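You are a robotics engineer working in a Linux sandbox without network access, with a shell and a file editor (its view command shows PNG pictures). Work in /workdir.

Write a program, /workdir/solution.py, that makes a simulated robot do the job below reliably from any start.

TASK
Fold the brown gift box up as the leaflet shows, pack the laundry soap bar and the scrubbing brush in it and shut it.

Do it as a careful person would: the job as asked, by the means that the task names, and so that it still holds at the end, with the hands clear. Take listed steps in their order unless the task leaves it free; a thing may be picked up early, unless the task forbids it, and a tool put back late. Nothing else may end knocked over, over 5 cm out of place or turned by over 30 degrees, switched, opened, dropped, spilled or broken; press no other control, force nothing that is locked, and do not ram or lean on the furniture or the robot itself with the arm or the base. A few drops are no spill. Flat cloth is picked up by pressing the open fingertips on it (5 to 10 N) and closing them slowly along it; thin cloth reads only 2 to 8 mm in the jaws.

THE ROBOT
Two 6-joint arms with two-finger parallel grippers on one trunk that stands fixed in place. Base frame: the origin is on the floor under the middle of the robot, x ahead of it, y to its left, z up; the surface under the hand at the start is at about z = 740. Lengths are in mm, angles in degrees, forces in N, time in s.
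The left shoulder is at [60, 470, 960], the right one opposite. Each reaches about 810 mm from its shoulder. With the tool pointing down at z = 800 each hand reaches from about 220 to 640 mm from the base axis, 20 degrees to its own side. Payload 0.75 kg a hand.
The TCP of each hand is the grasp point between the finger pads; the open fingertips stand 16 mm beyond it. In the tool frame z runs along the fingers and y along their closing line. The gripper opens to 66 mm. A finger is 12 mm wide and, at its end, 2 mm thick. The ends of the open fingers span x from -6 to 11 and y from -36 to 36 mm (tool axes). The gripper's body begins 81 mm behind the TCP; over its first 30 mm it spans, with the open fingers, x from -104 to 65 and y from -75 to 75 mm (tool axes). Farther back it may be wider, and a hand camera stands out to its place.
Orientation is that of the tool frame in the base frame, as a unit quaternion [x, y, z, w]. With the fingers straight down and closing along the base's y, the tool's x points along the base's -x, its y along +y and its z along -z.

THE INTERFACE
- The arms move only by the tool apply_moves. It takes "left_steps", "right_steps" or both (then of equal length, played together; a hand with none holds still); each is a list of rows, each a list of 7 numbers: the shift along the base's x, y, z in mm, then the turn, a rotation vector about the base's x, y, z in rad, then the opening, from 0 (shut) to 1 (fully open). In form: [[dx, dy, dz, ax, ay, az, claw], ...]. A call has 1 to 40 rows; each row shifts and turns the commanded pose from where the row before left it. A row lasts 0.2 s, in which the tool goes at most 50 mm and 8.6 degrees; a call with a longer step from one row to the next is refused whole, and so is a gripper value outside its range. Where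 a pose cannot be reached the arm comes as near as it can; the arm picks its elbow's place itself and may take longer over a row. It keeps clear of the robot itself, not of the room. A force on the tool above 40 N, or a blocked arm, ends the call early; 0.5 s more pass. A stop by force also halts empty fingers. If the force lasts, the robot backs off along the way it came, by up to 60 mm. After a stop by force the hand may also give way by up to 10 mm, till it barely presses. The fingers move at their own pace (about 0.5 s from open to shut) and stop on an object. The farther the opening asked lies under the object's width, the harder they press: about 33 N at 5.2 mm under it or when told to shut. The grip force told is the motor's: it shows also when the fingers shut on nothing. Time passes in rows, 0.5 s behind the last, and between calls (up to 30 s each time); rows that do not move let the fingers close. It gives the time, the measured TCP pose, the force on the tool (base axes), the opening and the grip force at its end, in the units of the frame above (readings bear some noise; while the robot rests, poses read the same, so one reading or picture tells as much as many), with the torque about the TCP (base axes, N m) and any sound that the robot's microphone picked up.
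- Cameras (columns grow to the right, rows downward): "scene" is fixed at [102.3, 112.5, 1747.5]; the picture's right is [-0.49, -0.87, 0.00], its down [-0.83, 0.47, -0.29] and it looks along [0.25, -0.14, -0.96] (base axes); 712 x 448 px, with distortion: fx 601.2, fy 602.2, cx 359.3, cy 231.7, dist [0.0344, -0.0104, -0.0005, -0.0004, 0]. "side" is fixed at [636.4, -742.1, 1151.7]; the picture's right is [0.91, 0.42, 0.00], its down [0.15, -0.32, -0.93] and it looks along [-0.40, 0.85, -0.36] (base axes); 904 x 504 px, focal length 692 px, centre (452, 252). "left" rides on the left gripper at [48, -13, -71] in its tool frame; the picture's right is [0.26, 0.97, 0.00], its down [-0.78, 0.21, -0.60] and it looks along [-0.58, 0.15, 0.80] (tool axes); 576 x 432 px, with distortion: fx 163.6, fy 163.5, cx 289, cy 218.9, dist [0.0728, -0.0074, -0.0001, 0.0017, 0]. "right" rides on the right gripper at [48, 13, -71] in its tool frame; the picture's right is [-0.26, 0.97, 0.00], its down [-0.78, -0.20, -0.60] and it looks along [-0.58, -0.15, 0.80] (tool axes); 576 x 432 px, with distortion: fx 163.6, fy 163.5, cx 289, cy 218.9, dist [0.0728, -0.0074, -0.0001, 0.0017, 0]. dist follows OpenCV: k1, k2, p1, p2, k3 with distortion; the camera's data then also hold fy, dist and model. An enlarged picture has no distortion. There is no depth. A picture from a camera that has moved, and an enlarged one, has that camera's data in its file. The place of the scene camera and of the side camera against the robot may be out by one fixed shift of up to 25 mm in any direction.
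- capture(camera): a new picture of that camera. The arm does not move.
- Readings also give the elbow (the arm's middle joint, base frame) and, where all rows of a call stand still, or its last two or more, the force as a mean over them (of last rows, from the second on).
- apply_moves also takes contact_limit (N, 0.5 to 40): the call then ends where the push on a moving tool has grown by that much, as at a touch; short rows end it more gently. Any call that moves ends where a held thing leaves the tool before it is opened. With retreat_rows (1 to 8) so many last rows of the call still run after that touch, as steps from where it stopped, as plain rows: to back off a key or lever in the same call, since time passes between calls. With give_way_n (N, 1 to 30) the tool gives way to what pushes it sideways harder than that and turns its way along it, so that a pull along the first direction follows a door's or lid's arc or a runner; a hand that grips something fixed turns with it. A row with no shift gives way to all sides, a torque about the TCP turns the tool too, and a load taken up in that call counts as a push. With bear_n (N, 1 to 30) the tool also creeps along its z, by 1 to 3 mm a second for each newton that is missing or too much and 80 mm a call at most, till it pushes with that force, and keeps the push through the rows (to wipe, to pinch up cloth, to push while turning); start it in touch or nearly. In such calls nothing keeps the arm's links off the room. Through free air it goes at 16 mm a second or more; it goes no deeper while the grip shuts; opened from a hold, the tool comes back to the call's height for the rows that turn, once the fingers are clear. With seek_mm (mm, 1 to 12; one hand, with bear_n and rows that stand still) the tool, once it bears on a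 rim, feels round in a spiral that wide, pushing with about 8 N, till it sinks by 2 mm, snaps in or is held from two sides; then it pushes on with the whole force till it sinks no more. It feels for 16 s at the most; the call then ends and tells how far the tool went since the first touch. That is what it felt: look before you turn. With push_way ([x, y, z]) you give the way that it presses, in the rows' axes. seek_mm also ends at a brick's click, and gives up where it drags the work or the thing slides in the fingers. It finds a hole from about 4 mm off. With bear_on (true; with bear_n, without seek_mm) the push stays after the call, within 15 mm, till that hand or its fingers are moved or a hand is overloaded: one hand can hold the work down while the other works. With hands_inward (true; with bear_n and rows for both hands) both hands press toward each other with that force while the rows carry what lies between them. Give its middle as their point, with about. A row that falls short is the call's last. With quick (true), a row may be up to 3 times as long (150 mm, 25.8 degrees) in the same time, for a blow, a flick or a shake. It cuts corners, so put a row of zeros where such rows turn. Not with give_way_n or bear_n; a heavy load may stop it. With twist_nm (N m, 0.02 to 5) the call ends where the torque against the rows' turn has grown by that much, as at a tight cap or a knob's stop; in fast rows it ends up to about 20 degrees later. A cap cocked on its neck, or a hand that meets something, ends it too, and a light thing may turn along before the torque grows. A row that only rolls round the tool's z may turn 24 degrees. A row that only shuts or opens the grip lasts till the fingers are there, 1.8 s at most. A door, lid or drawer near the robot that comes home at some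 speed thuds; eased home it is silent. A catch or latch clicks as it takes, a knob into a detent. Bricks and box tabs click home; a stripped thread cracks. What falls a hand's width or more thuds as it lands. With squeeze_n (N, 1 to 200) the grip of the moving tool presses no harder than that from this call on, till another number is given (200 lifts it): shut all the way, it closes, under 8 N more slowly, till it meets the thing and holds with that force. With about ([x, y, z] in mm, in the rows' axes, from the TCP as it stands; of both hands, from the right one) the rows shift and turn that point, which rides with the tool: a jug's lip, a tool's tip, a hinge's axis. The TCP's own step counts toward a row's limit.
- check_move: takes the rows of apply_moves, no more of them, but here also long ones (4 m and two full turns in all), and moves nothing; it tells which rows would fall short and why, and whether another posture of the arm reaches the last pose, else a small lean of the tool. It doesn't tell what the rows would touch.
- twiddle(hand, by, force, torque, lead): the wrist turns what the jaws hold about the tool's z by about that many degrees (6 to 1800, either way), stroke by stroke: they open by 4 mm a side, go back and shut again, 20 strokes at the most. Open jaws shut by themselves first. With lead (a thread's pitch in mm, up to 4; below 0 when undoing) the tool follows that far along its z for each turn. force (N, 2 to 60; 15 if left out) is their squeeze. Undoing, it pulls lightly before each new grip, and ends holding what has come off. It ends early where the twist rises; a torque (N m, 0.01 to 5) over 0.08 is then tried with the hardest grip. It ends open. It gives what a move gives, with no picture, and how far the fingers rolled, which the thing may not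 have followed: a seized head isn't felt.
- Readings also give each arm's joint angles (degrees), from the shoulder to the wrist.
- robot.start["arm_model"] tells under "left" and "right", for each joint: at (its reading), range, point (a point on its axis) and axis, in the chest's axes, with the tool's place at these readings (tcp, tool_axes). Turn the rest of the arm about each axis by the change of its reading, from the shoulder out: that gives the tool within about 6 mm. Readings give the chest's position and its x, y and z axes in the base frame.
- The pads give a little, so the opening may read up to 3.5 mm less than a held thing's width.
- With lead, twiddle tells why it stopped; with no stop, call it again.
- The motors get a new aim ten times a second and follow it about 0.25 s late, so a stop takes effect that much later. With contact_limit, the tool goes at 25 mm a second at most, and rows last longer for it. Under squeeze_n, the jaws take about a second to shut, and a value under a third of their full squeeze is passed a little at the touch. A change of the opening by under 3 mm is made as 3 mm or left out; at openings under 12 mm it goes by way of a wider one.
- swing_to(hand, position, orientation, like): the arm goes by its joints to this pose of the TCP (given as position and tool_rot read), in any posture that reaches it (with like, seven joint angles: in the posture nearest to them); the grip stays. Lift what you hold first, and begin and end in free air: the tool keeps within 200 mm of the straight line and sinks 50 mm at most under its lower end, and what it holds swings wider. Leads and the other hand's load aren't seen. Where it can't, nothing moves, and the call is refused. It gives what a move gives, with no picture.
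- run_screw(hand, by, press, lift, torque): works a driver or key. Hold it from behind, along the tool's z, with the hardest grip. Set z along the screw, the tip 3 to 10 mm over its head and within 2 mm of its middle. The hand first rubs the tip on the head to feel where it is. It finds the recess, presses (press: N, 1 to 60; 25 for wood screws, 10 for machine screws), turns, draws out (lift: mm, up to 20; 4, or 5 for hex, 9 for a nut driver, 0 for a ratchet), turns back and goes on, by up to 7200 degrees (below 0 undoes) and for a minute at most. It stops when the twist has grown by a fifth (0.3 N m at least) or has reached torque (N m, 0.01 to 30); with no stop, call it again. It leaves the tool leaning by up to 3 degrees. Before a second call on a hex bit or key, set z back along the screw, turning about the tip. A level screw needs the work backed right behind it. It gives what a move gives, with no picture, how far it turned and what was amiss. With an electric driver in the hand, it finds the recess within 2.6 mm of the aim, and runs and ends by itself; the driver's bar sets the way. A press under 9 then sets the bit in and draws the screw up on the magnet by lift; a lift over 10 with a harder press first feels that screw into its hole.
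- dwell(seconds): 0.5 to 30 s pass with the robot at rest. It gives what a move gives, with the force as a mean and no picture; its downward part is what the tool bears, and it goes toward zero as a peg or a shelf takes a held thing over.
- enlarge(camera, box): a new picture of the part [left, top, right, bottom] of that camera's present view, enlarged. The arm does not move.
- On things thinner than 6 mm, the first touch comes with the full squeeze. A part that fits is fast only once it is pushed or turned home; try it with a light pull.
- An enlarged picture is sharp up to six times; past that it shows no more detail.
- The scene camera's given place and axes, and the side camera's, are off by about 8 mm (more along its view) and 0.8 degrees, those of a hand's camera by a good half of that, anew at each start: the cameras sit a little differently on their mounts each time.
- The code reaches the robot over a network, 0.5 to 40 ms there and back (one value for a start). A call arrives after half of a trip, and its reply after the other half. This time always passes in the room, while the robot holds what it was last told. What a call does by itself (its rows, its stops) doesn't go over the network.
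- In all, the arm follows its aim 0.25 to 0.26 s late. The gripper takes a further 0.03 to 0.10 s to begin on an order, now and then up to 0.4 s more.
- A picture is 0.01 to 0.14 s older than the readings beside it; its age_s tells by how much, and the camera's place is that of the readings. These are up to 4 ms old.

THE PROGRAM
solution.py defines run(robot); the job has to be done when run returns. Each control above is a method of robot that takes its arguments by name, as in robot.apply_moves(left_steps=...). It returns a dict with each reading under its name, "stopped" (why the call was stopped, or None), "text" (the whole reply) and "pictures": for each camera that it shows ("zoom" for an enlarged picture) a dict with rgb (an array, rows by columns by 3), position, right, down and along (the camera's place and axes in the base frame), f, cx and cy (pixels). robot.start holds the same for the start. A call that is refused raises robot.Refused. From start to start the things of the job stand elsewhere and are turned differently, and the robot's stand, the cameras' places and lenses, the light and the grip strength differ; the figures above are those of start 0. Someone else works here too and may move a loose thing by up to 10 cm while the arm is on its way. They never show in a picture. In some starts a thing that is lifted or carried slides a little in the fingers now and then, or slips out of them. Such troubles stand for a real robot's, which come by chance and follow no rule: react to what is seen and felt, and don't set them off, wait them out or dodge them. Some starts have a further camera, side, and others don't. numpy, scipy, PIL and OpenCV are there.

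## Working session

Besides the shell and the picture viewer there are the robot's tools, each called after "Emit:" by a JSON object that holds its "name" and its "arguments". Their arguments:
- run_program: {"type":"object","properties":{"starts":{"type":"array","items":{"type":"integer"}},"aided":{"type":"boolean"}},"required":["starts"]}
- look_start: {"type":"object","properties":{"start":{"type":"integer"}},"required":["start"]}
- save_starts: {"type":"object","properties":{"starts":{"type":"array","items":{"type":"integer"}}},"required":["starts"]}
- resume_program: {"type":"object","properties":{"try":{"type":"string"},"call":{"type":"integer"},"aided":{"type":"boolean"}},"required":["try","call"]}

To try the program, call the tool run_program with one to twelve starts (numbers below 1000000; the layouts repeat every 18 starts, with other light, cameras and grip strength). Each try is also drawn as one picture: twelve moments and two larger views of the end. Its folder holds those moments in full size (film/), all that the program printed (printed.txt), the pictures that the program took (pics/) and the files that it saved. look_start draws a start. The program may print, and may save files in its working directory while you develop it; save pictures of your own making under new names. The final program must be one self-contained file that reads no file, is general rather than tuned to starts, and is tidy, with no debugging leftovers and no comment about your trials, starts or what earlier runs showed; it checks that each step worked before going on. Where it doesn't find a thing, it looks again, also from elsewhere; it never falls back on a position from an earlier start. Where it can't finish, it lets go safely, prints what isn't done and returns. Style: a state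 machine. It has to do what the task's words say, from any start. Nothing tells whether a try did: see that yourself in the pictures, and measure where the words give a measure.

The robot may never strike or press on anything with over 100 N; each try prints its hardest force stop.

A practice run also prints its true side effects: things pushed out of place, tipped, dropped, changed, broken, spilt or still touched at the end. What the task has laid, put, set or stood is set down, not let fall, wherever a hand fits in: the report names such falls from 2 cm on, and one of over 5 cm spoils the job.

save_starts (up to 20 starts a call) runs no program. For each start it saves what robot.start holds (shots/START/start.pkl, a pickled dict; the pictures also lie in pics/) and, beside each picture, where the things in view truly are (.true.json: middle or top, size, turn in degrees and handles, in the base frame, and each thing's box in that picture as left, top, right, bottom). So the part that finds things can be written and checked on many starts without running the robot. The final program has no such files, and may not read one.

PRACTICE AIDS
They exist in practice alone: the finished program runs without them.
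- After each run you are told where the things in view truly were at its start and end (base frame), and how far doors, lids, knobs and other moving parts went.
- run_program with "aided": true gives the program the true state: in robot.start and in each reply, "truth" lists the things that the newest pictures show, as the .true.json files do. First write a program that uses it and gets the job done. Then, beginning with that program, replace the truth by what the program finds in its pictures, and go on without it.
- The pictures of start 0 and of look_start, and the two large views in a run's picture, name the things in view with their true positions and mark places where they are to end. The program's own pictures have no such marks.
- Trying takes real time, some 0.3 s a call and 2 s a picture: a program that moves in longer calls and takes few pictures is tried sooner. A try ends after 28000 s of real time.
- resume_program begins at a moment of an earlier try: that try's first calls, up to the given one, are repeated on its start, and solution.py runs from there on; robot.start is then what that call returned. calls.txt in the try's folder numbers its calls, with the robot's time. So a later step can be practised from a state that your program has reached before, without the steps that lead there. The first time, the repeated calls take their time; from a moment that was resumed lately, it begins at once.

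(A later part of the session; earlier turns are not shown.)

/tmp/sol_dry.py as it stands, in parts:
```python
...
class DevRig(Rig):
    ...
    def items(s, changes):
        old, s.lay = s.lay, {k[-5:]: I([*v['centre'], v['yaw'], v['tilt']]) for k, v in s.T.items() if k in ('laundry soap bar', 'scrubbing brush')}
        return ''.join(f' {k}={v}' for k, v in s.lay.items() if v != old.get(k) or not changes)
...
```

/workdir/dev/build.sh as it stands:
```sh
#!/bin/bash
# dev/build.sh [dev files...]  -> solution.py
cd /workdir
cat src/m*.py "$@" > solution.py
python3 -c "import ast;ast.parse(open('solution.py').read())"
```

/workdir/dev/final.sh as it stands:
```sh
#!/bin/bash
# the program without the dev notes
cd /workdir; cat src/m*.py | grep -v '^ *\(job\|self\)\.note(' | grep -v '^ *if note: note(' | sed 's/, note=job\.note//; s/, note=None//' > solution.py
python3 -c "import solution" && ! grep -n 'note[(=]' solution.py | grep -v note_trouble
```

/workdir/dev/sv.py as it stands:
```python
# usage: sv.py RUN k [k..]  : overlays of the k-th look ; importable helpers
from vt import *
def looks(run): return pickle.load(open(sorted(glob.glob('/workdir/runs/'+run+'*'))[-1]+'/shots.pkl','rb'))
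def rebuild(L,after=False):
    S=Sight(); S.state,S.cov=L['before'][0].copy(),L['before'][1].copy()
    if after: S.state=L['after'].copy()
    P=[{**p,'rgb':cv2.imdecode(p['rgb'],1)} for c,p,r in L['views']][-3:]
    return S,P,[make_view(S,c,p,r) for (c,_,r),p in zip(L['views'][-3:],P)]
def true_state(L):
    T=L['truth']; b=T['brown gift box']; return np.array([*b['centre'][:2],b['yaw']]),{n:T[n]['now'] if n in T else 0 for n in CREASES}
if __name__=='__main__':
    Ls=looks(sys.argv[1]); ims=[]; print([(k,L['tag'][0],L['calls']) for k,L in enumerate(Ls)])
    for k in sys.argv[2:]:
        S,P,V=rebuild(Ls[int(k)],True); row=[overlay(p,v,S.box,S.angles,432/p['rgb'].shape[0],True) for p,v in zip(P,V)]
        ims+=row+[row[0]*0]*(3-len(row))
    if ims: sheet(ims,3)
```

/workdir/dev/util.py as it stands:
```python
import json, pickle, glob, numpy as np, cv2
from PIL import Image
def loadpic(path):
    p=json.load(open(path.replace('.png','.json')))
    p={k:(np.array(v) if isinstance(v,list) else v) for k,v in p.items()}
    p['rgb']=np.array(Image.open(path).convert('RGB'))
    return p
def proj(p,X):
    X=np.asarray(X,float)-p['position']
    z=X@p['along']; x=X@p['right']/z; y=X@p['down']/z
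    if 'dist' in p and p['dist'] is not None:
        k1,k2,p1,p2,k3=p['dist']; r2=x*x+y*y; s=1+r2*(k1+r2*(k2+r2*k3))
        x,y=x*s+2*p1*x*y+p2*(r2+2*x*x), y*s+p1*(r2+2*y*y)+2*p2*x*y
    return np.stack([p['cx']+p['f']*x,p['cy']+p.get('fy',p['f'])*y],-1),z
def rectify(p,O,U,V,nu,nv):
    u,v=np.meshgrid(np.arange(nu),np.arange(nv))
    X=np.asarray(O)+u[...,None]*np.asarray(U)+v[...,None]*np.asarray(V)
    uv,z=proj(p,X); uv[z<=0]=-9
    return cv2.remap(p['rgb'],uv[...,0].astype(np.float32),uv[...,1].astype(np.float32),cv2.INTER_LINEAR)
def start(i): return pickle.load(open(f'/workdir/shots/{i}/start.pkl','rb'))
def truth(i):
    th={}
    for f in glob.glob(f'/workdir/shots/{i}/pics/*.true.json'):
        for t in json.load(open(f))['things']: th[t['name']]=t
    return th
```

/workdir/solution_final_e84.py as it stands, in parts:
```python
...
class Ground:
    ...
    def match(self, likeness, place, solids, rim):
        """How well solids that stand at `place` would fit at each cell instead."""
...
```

```bash
cd /workdir && head -12 dev/g1.py; dev/final.sh; cd dev && (OMP_NUM_THREADS=1 timeout 560 python3 dry3.py 0 1 2 3 4 5 6 7 8 > /tmp/d1.txt 2>&1 & OMP_NUM_THREADS=1 timeout 560 python3 dry3.py 9 10 11 12 13 14 15 16 17 > /tmp/d2.txt 2>&1; wait); grep -v -E "^corner|^The box" /tmp/d1.txt /tmp/d2.txt -h | cut -c1-420
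```

```text
# usage: g1.py RUNDIR.. : ground maps of the first wide survey
from vt import *
from sv import rebuild
def load(d,k=0):
    L=pickle.load(open(glob.glob('/workdir/runs/'+d)[0]+'/shots.pkl','rb'))[k]
    S,P,V=rebuild(L,True); G=[Ground(v) for v in V]
    for g in G: g.leave_out([S.box(c) for c in slabs(S.angles)])
    return L,S,P,V,G
def top(p,v,g):
    px=np.float32(v.project(np.dstack([g.cells,np.full(g.SHAPE,740.)])))
    im=cv2.remap(p['rgb'],px[...,0],px[...,1],cv2.INTER_LINEAR); im[~g.known]//=3
    return im[::-1,::-1]
0 99s Nrs1 Frs2 [C 368,60,54 0] Nls1 Fls2 Trbe2 Tlfe2 [C 368,60,-27 1] Trfe2 Srs1 Tlbe3 [C 458,30,0 0] Sls1 Niw2 Rfw1 [C 390,-30,-9 0] Riw2 St0 Nlf0 Nllw2 Nrlw3 Flf4 [C 300,-30,-72 0] Frlw1 Fllw2 Rbw2 Pb0 Psb0 [C 323,-30,-27 0] Sl1
1 103s Park-so(624,-288,18)0 Fetch-br(540,-108,123)1 Park-br(576,-224,25)2 Nrs0 Frs1 [C 400,105,41 0] Nls0 Fls2 Tlfe2 Trbe3 [C 435,90,126 0] Trfe2 Srs1 Tlbe3 Sls1 Niw2 [C 390,60,180 0] Rfw0 Riw2 St0 Nllw2 [C 615,-60,63 3] Fllw1 Nrlw1 Nlf1 Frlw2 Flf3 [C 410,24,-32 4] [C 322,60,-72 0] Rbw2 Psb1 Pb2 [C 367,90,-9 1] Sl1
2 120s Park-br(640,-288,17)0 Fetch-so(544,-76,165)3 Park-so(656,-192,-5)2 Nls0 Nrs0 [D 420,10,59 0] Frs0 Fls1 Trbe2 Tlfe2 Tlbe4 Sls0 [C 480,60,162 0] Trfe2 Srs1 Niw1 Rfw1 [C 390,90,-162 0] Riw3 St0 Nlf1 Flf3 [C 570,60,135 1] Nllw1 Fllw0 Nrlw1 Frlw2 [C 390,0,-162 1] Rbw2 Pb1 Psb3 Sl1
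3 108s Nls1 [D 320,100,-4 0] Nrs0 Frs3 [C 412,30,63 0] Fls1 Trbe2 Tlfe3 Tlbe3 Sls0 [C 367,30,-27 1] Trfe2 Srs1 Niw1 Rfw1 Riw2 St0 Nlf0 Nllw1 [C 547,-90,36 1] Nrlw1 Frlw1 Flf1 Fllw2 [C 368,0,-27 1] Rbw1 Pb0 Psb0 Sl1
4 80s [D 520,10,4 0] Nls2 Fls3 [C 457,0,45 1] Nrs1 Frs1 Tlfe2 Trbe2 [C 457,0,-36 1] Trfe2 Srs2 Tlbe2 Sls0 Niw1 Rfw1 Riw3 St1 Nlf1 [C 615,240,108 2] Nrlw1 Frlw2 Nllw2 Fllw3 Flf3 [C 457,0,-27 2] Rbw3 Pb1 Psb2 Sl2
9 107s Park-so(688,-304,15)2 Nrs0 Frs1 Nls1 Fls2 [C 435,30,18 0] Tlfe2 Trbe2 [C 435,30,144 1] Trfe2 Srs0 Tlbe2 Sls1 Niw1 Rfw1 [C 390,90,-162 0] Riw3 St0 Nlf1 Flf3 [C 570,60,135 1] Nllw1 Fllw0 Nrlw1 Frlw2 [C 390,30,-144 1] Rbw2 Psb2 Fetch-br(608,-249,123)3 Pb4 Sl2
10 83s Nrs2 Frs2 [C 390,0,54 1] Nls1 Fls1 Tlfe2 Trbe2 [C 412,-60,-18 0] Trfe2 Srs2 Tlbe2 Sls1 Niw0 Rfw1 Riw2 St0 Nlf0 Nllw1 [C 323,-210,-36 0] Fllw1 Flf1 Nrlw2 Frlw3 [C 367,0,-36 0] Rbw1 Pb0 Psb1 Sl2
11 107s Nls0 Fls2 [C 370,55,145 2] [C 390,30,126 0] Nrs0 Frs1 Trfe2 Tlbe2 [C 358,93,164 1] [C 345,120,180 0] Tlfe2 Sls1 [C 390,120,-162 0] Trbe3 [C 435,90,144 0] Srs1 Niw0 Rfw1 Park-so(384,-384,15)0 Park-br(544,-368,12)0 [C 390,30,171 0] Riw3 St0 Nlf0 Nllw1 Fllw3 Flf4 [C 525,150,171 0] Nrlw2 Frlw3 [C 345,0,-153 0] Rbw1 Psb0 Pb0 Sl1
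12 121s Nls0 Nrs4 [D 484,41,-1 0] Fls3 [C 413,30,63 1] Frs1 Trbe2 Tlfe3 Tlbe3 Sls0 [C 390,30,-27 1] Trfe2 Srs1 Niw1 Rfw1 Riw2 St0 Nlf0 Nllw1 [C 548,-90,45 1] Nrlw1 Frlw0 Flf2 Fllw2 [C 390,0,-36 0] Rbw1 Pb0 Psb0 Sl2
13 66s Park-so(624,-288,18)0 Nls0 Fls2 [C 435,90,-162 1] Nrs0 Frs3 Trbe2 Tlfe3 [C 367,60,153 1] Tlbe2 Sls1 Trfe3 [C 413,60,-153 1] Srs1 Niw0 Rfw1 Riw2 St1 Nlf1 [C 507,-66,94 2] [C 547,-120,45 0] Nrlw1 Frlw0 Flf1 [C 525,-60,36 0] Nllw1 Fllw3 [C 367,60,-9 1] Rbw2 Psb1 Pb1 Sl1
```

```bash
cd /workdir/dev && head -5 vt.py; (OMP_NUM_THREADS=1 timeout 570 python3 dry3.py 14 17 5 6 > /tmp/d1.txt 2>&1 & OMP_NUM_THREADS=1 timeout 570 python3 dry3.py 7 8 15 16 > /tmp/d2.txt 2>&1; wait); grep -v -E "^corner|^The box" /tmp/d1.txt /tmp/d2.txt -h | cut -c1-420
```

```text
# offline helpers for vision work
import sys,glob,pickle,json,time; sys.path.insert(0,'/workdir/dev')
from util import loadpic,start,truth
from PIL import Image
exec(''.join(open(f).read() for f in sorted(glob.glob('/workdir/src/m*.py'))))
14 112s Fetch-so(566,-65,78)3 Park-so(624,-288,18)2 Fetch-br(520,-17,36)2 Park-br(656,-192,25)2 Nrs0 Frs1 [C 435,60,54 0] Nls0 Fls1 Trbe3 Tlfe3 [C 435,30,144 0] Trfe2 Srs0 Tlbe2 Sls1 Niw1 Rfw1 [C 390,60,180 0] Riw2 St0 Nllw2 [C 637,150,108 1] Nlf0 Fllw1 Nrlw1 Frlw1 Flf2 [C 367,30,-153 2] Rbw2 Psb1 [C 390,60,171 0] Pb2 Sl1
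17 188s Park-so(624,-288,18)0 Park-br(656,-192,-5)2 Nls0 Nrs0 Frs2 Fls3 [C 435,30,18 0] Tlfe2 Trbe2 [C 435,30,-36 0] Tlbe2 Sls0 Trfe2 Srs1 [C 435,0,18 0] Niw1 Rfw0 [C 367,30,-18 1] Riw3 St0 Nlf0 Nllw1 Nrlw3 [C 548,-90,36 1] Frlw1 Flf1 Fllw2 [C 412,30,-18 0] Rbw2 Psb1 Pb2 Sl1
5 100s Nls1 Fls3 [C 413,0,63 0] Nrs0 Frs1 Trbe2 Tlfe2 Tlbe3 Sls0 [C 390,30,-27 1] Trfe2 Srs1 Niw1 Rfw1 Riw2 St0 Nlf0 Nllw1 [C 525,-120,45 0] Nrlw1 Frlw0 Flf2 Fllw3 [C 368,0,-27 0] Rbw1 Psb0 Pb0 Sl1
6 96s Nrs2 Frs2 [C 390,60,54 2] Nls1 Fls1 Trbe2 Tlfe2 [C 367,60,-27 1] Trfe2 Srs1 Tlbe3 [C 435,0,18 1] Sls1 Niw1 Rfw1 [C 345,-60,-18 1] Riw3 St0 Nlf0 Nllw2 Flf3 Nrlw4 [C 300,-30,-72 0] Frlw1 Fllw2 Rbw2 Psb0 Pb0 [C 323,-30,-27 0] Sl1
7 138s Nls0 [D 360,100,-2 0] Nrs1 Frs4 [C 413,30,63 0] Fls1 Trbe2 Tlfe3 Tlbe3 Sls0 [C 413,-30,-27 0] Trfe2 Srs1 Niw0 Rfw1 Riw2 St0 Nlf0 Nllw1 [C 547,-120,45 0] Nrlw1 Frlw0 Flf1 Fllw2 [C 413,0,-36 0] Rbw2 Psb0 Pb1 Sl2
8 129s Nrs1 Frs3 [C 390,0,54 2] Nls1 Fls1 Tlfe2 Trbe2 [C 390,90,-36 1] Tlbe2 Sls2 Trfe3 Srs1 Niw2 Rfw1 [C 346,30,-18 1] Riw2 St0 Nlf0 Nllw2 Nrlw2 [C 323,-180,-36 0] Fllw1 Flf2 Frlw3 [C 323,-30,-36 0] Rbw1 Pb0 Psb0 Sl2
15 105s Nrs0 Frs1 Nls1 Fls2 Trbe2 Tlfe2 [C 435,60,99 0] Tlbe2 Sls0 Trfe4 Srs0 [C 480,-60,18 1] Niw1 Rfw1 [C 367,0,-18 1] Riw2 St0 Nlf0 Nllw1 Nrlw4 [C 570,-120,36 1] Fllw1 Flf2 Frlw2 [C 390,0,-36 0] Rbw1 Pb1 Psb1 Sl2
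16 95s Nrs2 Frs4 [C 412,30,63 0] Nls2 Fls1 Trbe2 Tlfe3 Tlbe3 Sls0 [C 368,30,-27 1] Trfe2 Srs1 Niw1 Rfw1 Riw2 St0 Nlf0 Nllw1 [C 525,-180,36 0] Flf1 Nrlw2 Frlw1 Fllw3 [C 368,0,-27 0] Rbw1 Psb0 Pb0 Sl1
```

```bash
cd /workdir && cat > dev/repeats.py <<'E'
import glob,re,collections
for f in sorted(glob.glob('/workdir/runs/08[136]_start*/printed.txt')+glob.glob('/workdir/runs/077_start*/printed.txt')):
    c=collections.OrderedDict(); cur=None
    for l in open(f):
        m=re.match(r'== (Nick|Fold|StandSide|RaiseFront|RollOver|SeatTabs|RaiseBack|ShutLid|Pack) (.*?) (left|right) cost (\S+)',l)
        if l.startswith('== '): cur=None
        if m: cur=(m[1],''.join(w[0] for w in m[2].split())); c.setdefault(cur,[]).append('')
        elif cur and 'TROUBLE' in l: c[cur][-1]+='T'
        elif cur and l.strip().startswith('done'):
            v=re.search(r' '+cur[1]+r'=(-?[\d.]+)',l); c[cur][-1]+=v[1] if v else '0'; cur=None
    rep=[f"{k[0]}:{k[1]}={'/'.join(v)}" for k,v in c.items() if len(v)>1]
    if rep: print(f.split('/')[-2],*rep)
E
python3 dev/repeats.py
```

```text
077_start63 Fold:rs=84/92 Fold:ls=82/87 RollOver:iw=T101/85
077_start66 Fold:ls=85/92 Nick:iw=5.1/9
077_start68 Fold:rs=82/86 Fold:ls=85/93 Nick:iw=6.3/12 RollOver:iw=T109/85
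077_start69 Fold:rs=85/91 Fold:ls=86/92 Nick:rlw=3.8/12 Pack:sb=T0/0
077_start70 Fold:rs=84/91 Fold:ls=86/92
077_start71 Fold:rs=85/92 Fold:ls=86/93 Nick:llw=0/14
077_start72 Fold:rs=85/90 Fold:ls=86/93 RollOver:iw=T43/T56/T64/86
077_start74 Fold:rs=85/92 Fold:ls=82/92
077_start81 Fold:rs=84/91 Fold:ls=87/93 RollOver:iw=T103/86
077_start85 Fold:ls=80/87 Fold:rs=82/92 Nick:lf=0/10 Nick:rlw=0/1.1/13
077_start86 Fold:rs=82/87 Fold:ls=85/93 RollOver:iw=T63/TT64/T103/T
077_start91 Fold:rs=84/91 Fold:ls=85/93 RollOver:iw=T70/T71/TT26
081_start72 Fold:rs=85/91 Fold:ls=85/93
081_start74 Nick:rs=4.6/12 Fold:rs=86/92 Nick:rlw=1.3/12
081_start76 Fold:ls=84/83/84 Fold:rs=84/91
081_start77 Fold:ls=87/93 Nick:iw=T1.1/4.3/13
081_start78 Fold:rs=84/92 Fold:ls=86/92 Nick:iw=6.6/13 Pack:sb=T0/0
081_start80 Fold:rs=84/92 Fold:ls=86/91
081_start83 Fold:ls=84/91
081_start86 Fold:rs=79/84 Fold:ls=86/92 Pack:b=T0/0
081_start87 Fold:ls=84/93 Nick:llw=5.3/14 Pack:sb=T0/0
081_start89 Nick:ls=T5.4/13 Fold:rs=83/91 Fold:ls=82/90
081_start91 Fold:rs=82/91 Fold:ls=82/86
081_start99 Fold:rs=85/92 Fold:ls=82/88
083_start100 Fold:rs=85/90 Fold:ls=84/93
083_start101 Fold:ls=84/93 Nick:llw=2.9/12
083_start102 Fold:rs=83/92
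083_start103 Fold:ls=81/86 Fold:rs=86/93 Nick:lf=0.7/14
083_start104 Fold:rs=77/84 Fold:ls=83/92 SeatTabs:t=T759/783
083_start106 Fold:rs=83/92 Nick:ls=5.5/13 Fold:ls=87/93 Nick:rlw=0/0/11
083_start107 Fold:rs=84/91 Fold:ls=85/91
083_start109 Fold:rs=86/92 RollOver:iw=T109/93
083_start117 Fold:rs=84/91 Fold:ls=T78/89 Nick:lf=1.9/13 Pack:b=T0/0
083_start92 Nick:ls=5.1/12 Nick:rs=5.1/13 Fold:rs=85/92 Fold:ls=86/92
083_start93 Fold:rs=85/93 Nick:iw=4.2/12 Nick:rlw=0/3.8/T6.1 Fold:rlw=6.1/93
083_start97 Fold:rs=84/93 Fold:ls=85/92 Nick:lf=4.3/12 Nick:rlw=0/3.8/15 Pack:sb=T0/0
086_start140 Fold:rs=79/87 Fold:rlw=7.4/6.3/7.6/97
086_start153 Fold:rs=85/92 Fold:ls=84/88 SeatTabs:t=T710/740 Pack:b=T0/0
```

```bash
cd /workdir && dev/final.sh && cp solution.py solution_final_e87.py && dev/build.sh dev/harness.py && python3 -c "import solution; print('ok')"
```

```text
ok
```

Emit:
{"name": "run_program", "arguments": {"starts": [171,158,161,150,151,144,164,147,148,152,156,163], "aided": true}}

```text
start 171: the program ran to its end; ended at 1227 s after 930 calls; force stops 0; side effects: none; picture: runs/088_start171/film.png
truly, at the start (base frame, mm): brown gift box middle [405.0, 123.0, 741.0], turned 78.0 degrees; laundry soap bar middle [567.0, -108.0, 754.0], turned -90.0 degrees; brown gift box inside top [403.0, 124.0, 743.0], turned 78.0 degrees; scrubbing brush middle [696.0, -181.0, 755.0], turned 119.0 degrees; brown gift box right back ear middle [330.0, 262.0, 741.0], turned to 0.0 degrees (shut 90.0, open 0.0); brown gift box back wall middle [302.0, 146.0, 741.0], turned to -0.0 degrees (shut 90.0, open 0.0); brown gift box right side middle [431.0, 241.0, 741.0], turned to -0.0 degrees (shut 90.0, open 0.0); brown gift box lid middle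 [204.0, 167.0, 741.0], turned to -0.0 degrees (shut 90.0, open 0.0); brown gift box right lid wing middle [224.0, 274.0, 741.0], turned to 0.0 degrees (shut 90.0, open 0.0); brown gift box right front ear middle [531.0, 219.0, 741.0], turned to -0.0 degrees (shut 90.0, open 0.0); brown gift box front wall middle [508.0, 101.0, 741.0], turned to -0.0 degrees (shut 90.0, open 0.0); brown gift box left back ear middle [279.0, 28.0, 741.0], turned to 0.0 degrees (shut 90.0, open 0.0); brown gift box left side middle [379.0, 6.0, 741.0], turned to 0.0 degrees (shut 90.0, open 0.0); brown gift box wall top middle [539.0, 94.0, 741.0], turned to -0.0 degrees (shut 90.0, open 0.0); brown gift box left lid wing middle [178.0, 62.0, 741.0], turned to 0.0 degrees (shut 90.0, open 0.0); brown gift box inner wall middle [570.0, 87.0, 741.0], turned to -0.0 degrees (shut 90.0, open 0.0)
truly, at the end (base frame, mm): brown gift box middle [423.0, 11.0, 741.0], turned 162.0 degrees; laundry soap bar middle [398.0, 19.0, 757.0], turned -110.0 degrees; brown gift box inside top [422.0, 9.0, 743.0], turned 162.0 degrees; scrubbing brush middle [463.0, -4.0, 758.0], turned 72.0 degrees; brown gift box right back ear middle [341.0, -40.0, 770.0], turned to 89.5 degrees (shut 90.0, open 0.0); brown gift box back wall middle [398.0, -63.0, 770.0], turned to 87.9 degrees (shut 90.0, open 0.0); brown gift box right front ear middle [387.0, 100.0, 770.0], turned to 89.6 degrees (shut 90.0, open 0.0); brown gift box right side middle [336.0, 39.0, 770.0], turned to 90.2 degrees (shut 90.0, open 0.0); brown gift box lid middle [421.0, 4.0, 795.0], turned to 94.7 degrees (shut 90.0, open 0.0); brown gift box wall top middle [446.0, 80.0, 798.0], turned to 91.2 degrees (shut 90.0, open 0.0); brown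 gift box right lid wing middle [340.0, 33.0, 773.0], turned to 92.7 degrees (shut 90.0, open 0.0); brown gift box left back ear middle [459.0, -79.0, 770.0], turned to 89.5 degrees (shut 90.0, open 0.0); brown gift box front wall middle [447.0, 83.0, 770.0], turned to 89.5 degrees (shut 90.0, open 0.0); brown gift box inner wall middle [445.0, 77.0, 770.0], turned to 88.2 degrees (shut 90.0, open 0.0); brown gift box lid flap middle [443.0, 72.0, 768.0], turned to 85.1 degrees (shut 90.0, open 0.0); brown gift box left lid wing middle [503.0, -21.0, 773.0], turned to 93.8 degrees (shut 90.0, open 0.0)
truly, parts that move: brown gift box right back ear turns from 90 (shut) to 0 (open) degrees: 0 at the start, -78.5 to 172 on the way, 89.5 at the end; brown gift box back wall turns from 90 (shut) to 0 (open) degrees: -0 at the start, -1.4 to 90.5 on the way, 87.9 at the end; brown gift box right side turns from 90 (shut) to 0 (open) degrees: -0 at the start, -0 to 161.4 on the way, 90.2 at the end; brown gift box lid turns from 90 (shut) to 0 (open) degrees: -0 at the start, -1.9 to 94.7 on the way, 94.7 at the end; brown gift box right lid wing turns from 90 (shut) to 0 (open) degrees: 0 at the start, 0 to 172 on the way, 92.7 at the end; brown gift box right front ear turns from 90 (shut) to 0 (open) degrees: -0 at the start, -78.5 to 172 on the way, 89.6 at the end; brown gift box front wall turns from 90 (shut) to 0 (open) degrees: -0 at the start, -0.1 to 90.5 on the way, 89.5 at the end; brown gift box left back ear turns from 90 (shut) to 0 (open) degrees: 0 at the start, -77.4 to 172 on the way, 89.5 at the end

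start 158: the program ran to its end; ended at 1325 s after 962 calls; force stops 0; side effects: none; picture: runs/088_start158/film.png
truly, at the start (base frame, mm): brown gift box middle [313.0, 175.0, 741.0], turned 18.0 degrees; laundry soap bar middle [611.0, -104.0, 754.0], turned 79.0 degrees; brown gift box inside top [313.0, 177.0, 743.0], turned 18.0 degrees; scrubbing brush middle [538.0, 77.0, 755.0], turned 39.0 degrees; leaflet middle [460.0, 537.0, 873.0], turned -45.0 degrees; brown gift box right back ear middle [396.0, 310.0, 741.0], turned to 0.0 degrees (shut 90.0, open 0.0); brown gift box right lid wing middle [352.0, 407.0, 741.0], turned to 0.0 degrees (shut 90.0, open 0.0); brown gift box right side middle [428.0, 212.0, 741.0], turned to -0.0 degrees (shut 90.0, open 0.0); brown gift box back wall middle [281.0, 275.0, 741.0], turned to -0.0 degrees (shut 90.0, open 0.0); brown gift box lid middle [250.0, 371.0, 741.0], turned to 0.0 degrees (shut 90.0, open 0.0); brown gift box inner wall middle [365.0, 15.0, 741.0], turned to -0.0 degrees (shut 90.0, open 0.0); brown gift box left front ear middle [231.0, 41.0, 741.0], turned to -0.0 degrees (shut 90.0, open 0.0); brown gift box wall top middle [356.0, 45.0, 741.0], turned to -0.0 degrees (shut 90.0, open 0.0); brown gift box front wall middle [346.0, 75.0, 741.0], turned to -0.0 degrees (shut 90.0, open 0.0); brown gift box lid flap middle [220.0, 461.0, 741.0], turned to 0.0 degrees (shut 90.0, open 0.0); brown gift box right front ear middle [459.0, 115.0, 741.0], turned to -0.0 degrees (shut 90.0, open 0.0)
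truly, at the end (base frame, mm): brown gift box middle [369.0, 72.0, 741.0], turned -13.0 degrees; laundry soap bar middle [407.0, 71.0, 757.0], turned 75.0 degrees; brown gift box inside top [370.0, 74.0, 743.0], turned -13.0 degrees; scrubbing brush middle [337.0, 79.0, 758.0], turned -105.0 degrees; brown gift box wall top middle [352.0, 1.0, 799.0], turned to 86.6 degrees (shut 90.0, open 0.0); brown gift box left back ear middle [326.0, 158.0, 770.0], turned to 90.2 degrees (shut 90.0, open 0.0); brown gift box left front ear middle [292.0, 15.0, 770.0], turned to 89.6 degrees (shut 90.0, open 0.0); brown gift box left lid wing middle [286.0, 97.0, 773.0], turned to 92.0 degrees (shut 90.0, open 0.0); brown gift box front wall middle [351.0, -2.0, 770.0], turned to 89.5 degrees (shut 90.0, open 0.0); brown gift box inner wall middle [353.0, 5.0, 771.0], turned to 92.7 degrees (shut 90.0, open 0.0); brown gift box left side middle [280.0, 94.0, 770.0], turned to 89.7 degrees (shut 90.0, open 0.0); brown gift box lid flap middle [354.0, 9.0, 768.0], turned to 85.2 degrees (shut 90.0, open 0.0); brown gift box lid middle [371.0, 79.0, 795.0], turned to 94.6 degrees (shut 90.0, open 0.0); brown gift box back wall middle [387.0, 148.0, 770.0], turned to 88.1 degrees (shut 90.0, open 0.0); brown gift box right front ear middle [413.0, -13.0, 770.0], turned to 89.6 degrees (shut 90.0, open 0.0); brown gift box right back ear middle [447.0, 129.0, 770.0], turned to 90.2 degrees (shut 90.0, open 0.0)
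truly, parts that move: brown gift box right back ear turns from 90 (shut) to 0 (open) degrees: 0 at the start, -35.4 to 172 on the way, 90.2 at the end; brown gift box right lid wing turns from 90 (shut) to 0 (open) degrees: 0 at the start, 0 to 172 on the way, 93.8 at the end; brown gift box right side turns from 90 (shut) to 0 (open) degrees: -0 at the start, -0 to 151.1 on the way, 89.3 at the end; brown gift box back wall turns from 90 (shut) to 0 (open) degrees: -0 at the start, -3.1 to 90.5 on the way, 88.1 at the end; brown gift box lid turns from 90 (shut) to 0 (open) degrees: 0 at the start, -1.8 to 94.6 on the way, 94.6 at the end; brown gift box inner wall turns from 90 (shut) to 0 (open) degrees: -0 at the start, -0 to 110.2 on the way, 92.7 at the end; brown gift box left front ear turns from 90 (shut) to 0 (open) degrees: -0 at the start, -77.4 to 172 on the way, 89.6 at the end; brown gift box wall top turns from 90 (shut) to 0 (open) degrees: -0 at the start, -0 to 98 on the way, 86.6 at the end

start 161: the program ran to its end; ended at 1077 s after 801 calls; force stops 0; side effects: none; picture: runs/088_start161/film.png
truly, at the start (base frame, mm): brown gift box middle [349.0, 199.0, 741.0], turned 74.0 degrees; laundry soap bar middle [448.0, -23.0, 754.0], turned -142.0 degrees; brown gift box inside top [348.0, 199.0, 743.0], turned 74.0 degrees; scrubbing brush middle [604.0, -97.0, 755.0], turned -167.0 degrees; brown gift box right front ear middle [481.0, 286.0, 741.0], turned to -0.0 degrees (shut 90.0, open 0.0); brown gift box right side middle [383.0, 314.0, 741.0], turned to -0.0 degrees (shut 90.0, open 0.0); leaflet middle [496.0, 563.0, 873.0], turned -43.0 degrees; brown gift box front wall middle [451.0, 169.0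, 741.0], turned to -0.0 degrees (shut 90.0, open 0.0); brown gift box wall top middle [481.0, 161.0, 741.0], turned to -0.0 degrees (shut 90.0, open 0.0); brown gift box inner wall middle [511.0, 152.0, 741.0], turned to -0.0 degrees (shut 90.0, open 0.0); brown gift box right back ear middle [284.0, 342.0, 741.0], turned to 0.0 degrees (shut 90.0, open 0.0); brown gift box back wall middle [248.0, 228.0, 741.0], turned to -0.0 degrees (shut 90.0, open 0.0); brown gift box left front ear middle [415.0, 55.0, 741.0], turned to -0.0 degrees (shut 90.0, open 0.0); brown gift box left side middle [316.0, 83.0, 741.0], turned to 0.0 degrees (shut 90.0, open 0.0); brown gift box right lid wing middle [179.0, 361.0, 741.0], turned to 0.0 degrees (shut 90.0, open 0.0); brown gift box lid middle [152.0, 256.0, 741.0], turned to -0.0 degrees (shut 90.0, open 0.0)
truly, at the end (base frame, mm): brown gift box middle [421.0, 4.0, 741.0], turned -28.0 degrees; laundry soap bar middle [465.0, -4.0, 757.0], turned -116.0 degrees; scrubbing brush middle [400.0, 27.0, 758.0], turned -121.0 degrees; brown gift box wall top middle [387.0, -61.0, 798.0], turned to 93.9 degrees (shut 90.0, open 0.0); brown gift box left lid wing middle [348.0, 49.0, 773.0], turned to 92.6 degrees (shut 90.0, open 0.0); brown gift box left side middle [341.0, 47.0, 770.0], turned to 91.2 degrees (shut 90.0, open 0.0); brown gift box left back ear middle [402.0, 98.0, 769.0], turned to 89.5 degrees (shut 90.0, open 0.0); brown gift box front wall middle [385.0, -64.0, 770.0], turned to 89.5 degrees (shut 90.0, open 0.0); brown gift box left front ear middle [332.0, -32.0, 769.0], turned to 89.6 degrees (shut 90.0, open 0.0); brown gift box inner wall middle [388.0, -58.0, 770.0], turned to 85.4 degrees (shut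 90.0, open 0.0); brown gift box lid flap middle [391.0, -54.0, 768.0], turned to 85.1 degrees (shut 90.0, open 0.0); brown gift box lid middle [425.0, 10.0, 795.0], turned to 94.7 degrees (shut 90.0, open 0.0); brown gift box right front ear middle [441.0, -90.0, 770.0], turned to 89.6 degrees (shut 90.0, open 0.0); brown gift box back wall middle [458.0, 72.0, 770.0], turned to 87.9 degrees (shut 90.0, open 0.0); brown gift box right back ear middle [511.0, 39.0, 770.0], turned to 89.5 degrees (shut 90.0, open 0.0); brown gift box right lid wing middle [498.0, -32.0, 773.0], turned to 96.0 degrees (shut 90.0, open 0.0)
truly, parts that move: brown gift box right front ear turns from 90 (shut) to 0 (open) degrees: -0 at the start, -78.2 to 172 on the way, 89.6 at the end; brown gift box right side turns from 90 (shut) to 0 (open) degrees: -0 at the start, -0 to 161.3 on the way, 89.9 at the end; brown gift box front wall turns from 90 (shut) to 0 (open) degrees: -0 at the start, -0.1 to 90.6 on the way, 89.5 at the end; brown gift box wall top turns from 90 (shut) to 0 (open) degrees: -0 at the start, -0 to 97.3 on the way, 93.9 at the end; brown gift box inner wall turns from 90 (shut) to 0 (open) degrees: -0 at the start, -0 to 110.5 on the way, 85.4 at the end; brown gift box right back ear turns from 90 (shut) to 0 (open) degrees: 0 at the start, -78.2 to 172 on the way, 89.5 at the end; brown gift box back wall turns from 90 (shut) to 0 (open) degrees: -0 at the start, -1.4 to 90.5 on the way, 87.9 at the end; brown gift box left front ear turns from 90 (shut) to 0 (open) degrees: -0 at the start, -76.5 to 172 on the way, 89.6 at the end

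start 150: the program ran to its end; ended at 1004 s after 731 calls; force stops 0; side effects: none; picture: runs/088_start150/film.png
truly, at the start (base frame, mm): brown gift box middle [366.0, 19.0, 741.0], turned -17.0 degrees; laundry soap bar middle [292.0, -232.0, 754.0], turned 177.0 degrees; brown gift box inside top [367.0, 21.0, 743.0], turned -17.0 degrees; scrubbing brush middle [474.0, -276.0, 755.0], turned -43.0 degrees; brown gift box back wall middle [397.0, 120.0, 741.0], turned to -0.0 degrees (shut 90.0, open 0.0); brown gift box left side middle [251.0, 54.0, 741.0], turned to 0.0 degrees (shut 90.0, open 0.0); brown gift box left back ear middle [281.0, 152.0, 741.0], turned to 0.0 degrees (shut 90.0, open 0.0); brown gift box front wall middle [335.0, -81.0, 741.0], turned to -0.0 degrees (shut 90.0, open 0.0); brown gift box right side middle [481.0, -16.0, 741.0], turned to -0.0 degrees (shut 90.0, open 0.0); brown gift box left front ear middle [221.0, -44.0, 741.0], turned to -0.0 degrees (shut 90.0, open 0.0); brown gift box wall top middle [326.0, -112.0, 741.0], turned to -0.0 degrees (shut 90.0, open 0.0); brown gift box right back ear middle [511.0, 82.0, 741.0], turned to 0.0 degrees (shut 90.0, open 0.0); brown gift box inner wall middle [317.0, -142.0, 741.0], turned to -0.0 degrees (shut 90.0, open 0.0); brown gift box lid middle [426.0, 216.0, 741.0], turned to 0.0 degrees (shut 90.0, open 0.0); brown gift box right front ear middle [451.0, -114.0, 741.0], turned to -0.0 degrees (shut 90.0, open 0.0); brown gift box left lid wing middle [323.0, 251.0, 741.0], turned to 0.0 degrees (shut 90.0, open 0.0)
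truly, at the end (base frame, mm): brown gift box middle [317.0, -65.0, 741.0], turned -28.0 degrees; laundry soap bar middle [347.0, -77.0, 757.0], turned -117.0 degrees; brown gift box inside top [318.0, -63.0, 743.0], turned -28.0 degrees; scrubbing brush middle [296.0, -37.0, 758.0], turned 64.0 degrees; brown gift box wall top middle [283.0, -130.0, 798.0], turned to 94.5 degrees (shut 90.0, open 0.0); brown gift box left back ear middle [297.0, 29.0, 770.0], turned to 89.5 degrees (shut 90.0, open 0.0); brown gift box left lid wing middle [243.0, -20.0, 773.0], turned to 91.7 degrees (shut 90.0, open 0.0); brown gift box left side middle [237.0, -22.0, 770.0], turned to 90.2 degrees (shut 90.0, open 0.0); brown gift box front wall middle [281.0, -133.0, 770.0], turned to 89.5 degrees (shut 90.0, open 0.0); brown gift box inner wall middle [284.0, -126.0, 770.0], turned to 84.8 degrees (shut 90.0, open 0.0); brown gift box left front ear middle [228.0, -100.0, 770.0], turned to 89.6 degrees (shut 90.0, open 0.0); brown gift box lid flap middle [287.0, -122.0, 768.0], turned to 85.1 degrees (shut 90.0, open 0.0); brown gift box right front ear middle [338.0, -159.0, 770.0], turned to 89.6 degrees (shut 90.0, open 0.0); brown gift box lid middle [321.0, -59.0, 795.0], turned to 94.7 degrees (shut 90.0, open 0.0); brown gift box back wall middle [354.0, 4.0, 770.0], turned to 87.9 degrees (shut 90.0, open 0.0); brown gift box right lid wing middle [394.0, -100.0, 773.0], turned to 96.9 degrees (shut 90.0, open 0.0)
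truly, parts that move: brown gift box back wall turns from 90 (shut) to 0 (open) degrees: -0 at the start, -1.2 to 90.5 on the way, 87.9 at the end; brown gift box left side turns from 90 (shut) to 0 (open) degrees: 0 at the start, 0 to 159 on the way, 90.2 at the end; brown gift box left back ear turns from 90 (shut) to 0 (open) degrees: 0 at the start, -71.2 to 172 on the way, 89.5 at the end; brown gift box front wall turns from 90 (shut) to 0 (open) degrees: -0 at the start, -0 to 90.6 on the way, 89.5 at the end; brown gift box right side turns from 90 (shut) to 0 (open) degrees: -0 at the start, -0 to 159.8 on the way, 90 at the end; brown gift box left front ear turns from 90 (shut) to 0 (open) degrees: -0 at the start, -65.5 to 172 on the way, 89.6 at the end; brown gift box wall top turns from 90 (shut) to 0 (open) degrees: -0 at the start, -0 to 97.4 on the way, 94.5 at the end; brown gift box right back ear turns from 90 (shut) to 0 (open) degrees: 0 at the start, -73.5 to 172 on the way, 89.5 at the end

start 151: the program ran to its end; ended at 1116 s after 781 calls; force stops 0; side effects: none; picture: runs/088_start151/film.png
truly, at the start (base frame, mm): brown gift box middle [450.0, 24.0, 741.0], turned -2.0 degrees; laundry soap bar middle [411.0, -309.0, 754.0], turned -38.0 degrees; brown gift box inside top [450.0, 26.0, 743.0], turned -2.0 degrees; scrubbing brush middle [617.0, -281.0, 755.0], turned -100.0 degrees; brown gift box left back ear middle [333.0, 130.0, 741.0], turned to 0.0 degrees (shut 90.0, open 0.0); brown gift box left side middle [330.0, 28.0, 741.0], turned to 0.0 degrees (shut 90.0, open 0.0); brown gift box inner wall middle [444.0, -145.0, 741.0], turned to -0.0 degrees (shut 90.0, open 0.0); brown gift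 box back wall middle [453.0, 129.0, 741.0], turned to -0.0 degrees (shut 90.0, open 0.0); brown gift box wall top middle [445.0, -113.0, 741.0], turned to -0.0 degrees (shut 90.0, open 0.0); brown gift box left lid wing middle [348.0, 236.0, 741.0], turned to 0.0 degrees (shut 90.0, open 0.0); brown gift box left front ear middle [326.0, -75.0, 741.0], turned to -0.0 degrees (shut 90.0, open 0.0); brown gift box front wall middle [446.0, -81.0, 741.0], turned to -0.0 degrees (shut 90.0, open 0.0); brown gift box lid middle [456.0, 229.0, 741.0], turned to 0.0 degrees (shut 90.0, open 0.0); brown gift box right back ear middle [573.0, 123.0, 741.0], turned to 0.0 degrees (shut 90.0, open 0.0); brown gift box right side middle [570.0, 20.0, 741.0], turned to -0.0 degrees (shut 90.0, open 0.0); brown gift box right front ear middle [566.0, -83.0, 741.0], turned to -0.0 degrees (shut 90.0, open 0.0)
truly, at the end (base frame, mm): brown gift box middle [440.0, 0.0, 741.0], turned -31.0 degrees; laundry soap bar middle [472.0, -15.0, 757.0], turned 58.0 degrees; brown gift box inside top [441.0, 1.0, 743.0], turned -31.0 degrees; scrubbing brush middle [420.0, 23.0, 758.0], turned -123.0 degrees; brown gift box wall top middle [402.0, -63.0, 798.0], turned to 94.3 degrees (shut 90.0, open 0.0); brown gift box left lid wing middle [368.0, 48.0, 773.0], turned to 90.8 degrees (shut 90.0, open 0.0); brown gift box left side middle [361.0, 47.0, 770.0], turned to 90.1 degrees (shut 90.0, open 0.0); brown gift box left back ear middle [424.0, 95.0, 770.0], turned to 89.7 degrees (shut 90.0, open 0.0); brown gift box front wall middle [400.0, -66.0, 770.0], turned to 89.5 degrees (shut 90.0, open 0.0); brown gift box left front ear middle [349.0, -31.0, 770.0], turned to 89.6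 degrees (shut 90.0, open 0.0); brown gift box inner wall middle [404.0, -60.0, 770.0], turned to 85.0 degrees (shut 90.0, open 0.0); brown gift box lid flap middle [406.0, -56.0, 768.0], turned to 85.1 degrees (shut 90.0, open 0.0); brown gift box right front ear middle [455.0, -95.0, 769.0], turned to 89.6 degrees (shut 90.0, open 0.0); brown gift box lid middle [443.0, 6.0, 795.0], turned to 94.7 degrees (shut 90.0, open 0.0); brown gift box back wall middle [480.0, 66.0, 770.0], turned to 87.9 degrees (shut 90.0, open 0.0); brown gift box right lid wing middle [515.0, -40.0, 773.0], turned to 95.8 degrees (shut 90.0, open 0.0)
truly, parts that move: brown gift box left back ear turns from 90 (shut) to 0 (open) degrees: 0 at the start, -78.3 to 172 on the way, 89.7 at the end; brown gift box left side turns from 90 (shut) to 0 (open) degrees: 0 at the start, 0 to 161.2 on the way, 90.1 at the end; brown gift box inner wall turns from 90 (shut) to 0 (open) degrees: -0 at the start, -0.1 to 109.7 on the way, 85 at the end; brown gift box back wall turns from 90 (shut) to 0 (open) degrees: -0 at the start, -1.4 to 90.6 on the way, 87.9 at the end; brown gift box wall top turns from 90 (shut) to 0 (open) degrees: -0 at the start, -0.2 to 96.2 on the way, 94.3 at the end; brown gift box left lid wing turns from 90 (shut) to 0 (open) degrees: 0 at the start, 0 to 172 on the way, 90.8 at the end; brown gift box left front ear turns from 90 (shut) to 0 (open) degrees: -0 at the start, -78.4 to 172 on the way, 89.6 at the end; brown gift box front wall turns from 90 (shut) to 0 (open) degrees: -0 at the start, -0.1 to 90.6 on the way, 89.5 at the end

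start 144: the program ran to its end; ended at 1012 s after 728 calls; force stops 0; side effects: none; picture: runs/088_start144/film.png
truly, at the start (base frame, mm): brown gift box middle [335.0, 76.0, 741.0], turned -25.0 degrees; laundry soap bar middle [299.0, -271.0, 754.0], turned 88.0 degrees; brown gift box inside top [335.0, 78.0, 743.0], turned -25.0 degrees; scrubbing brush middle [428.0, -247.0, 755.0], turned -18.0 degrees; brown gift box back wall middle [380.0, 172.0, 741.0], turned to -0.0 degrees (shut 90.0, open 0.0); brown gift box front wall middle [290.0, -19.0, 741.0], turned to -0.0 degrees (shut 90.0, open 0.0); brown gift box right side middle [443.0, 25.0, 741.0], turned to -0.0 degrees (shut 90.0, open 0.0); brown gift box left side middle [226.0, 128.0, 741.0], turned to -0.0 degrees (shut 90.0, open 0.0); brown gift box wall top middle [276.0, -48.0, 741.0], turned to -0.0 degrees (shut 90.0, open 0.0); brown gift box right back ear middle [487.0, 118.0, 741.0], turned to 0.0 degrees (shut 90.0, open 0.0); brown gift box right front ear middle [399.0, -68.0, 741.0], turned to -0.0 degrees (shut 90.0, open 0.0); brown gift box left back ear middle [270.0, 220.0, 741.0], turned to 0.0 degrees (shut 90.0, open 0.0); brown gift box left front ear middle [182.0, 35.0, 741.0], turned to -0.0 degrees (shut 90.0, open 0.0); brown gift box inner wall middle [263.0, -76.0, 741.0], turned to -0.0 degrees (shut 90.0, open 0.0); brown gift box lid middle [422.0, 262.0, 741.0], turned to 0.0 degrees (shut 90.0, open 0.0); brown gift box right lid wing middle [522.0, 219.0, 741.0], turned to 0.0 degrees (shut 90.0, open 0.0)
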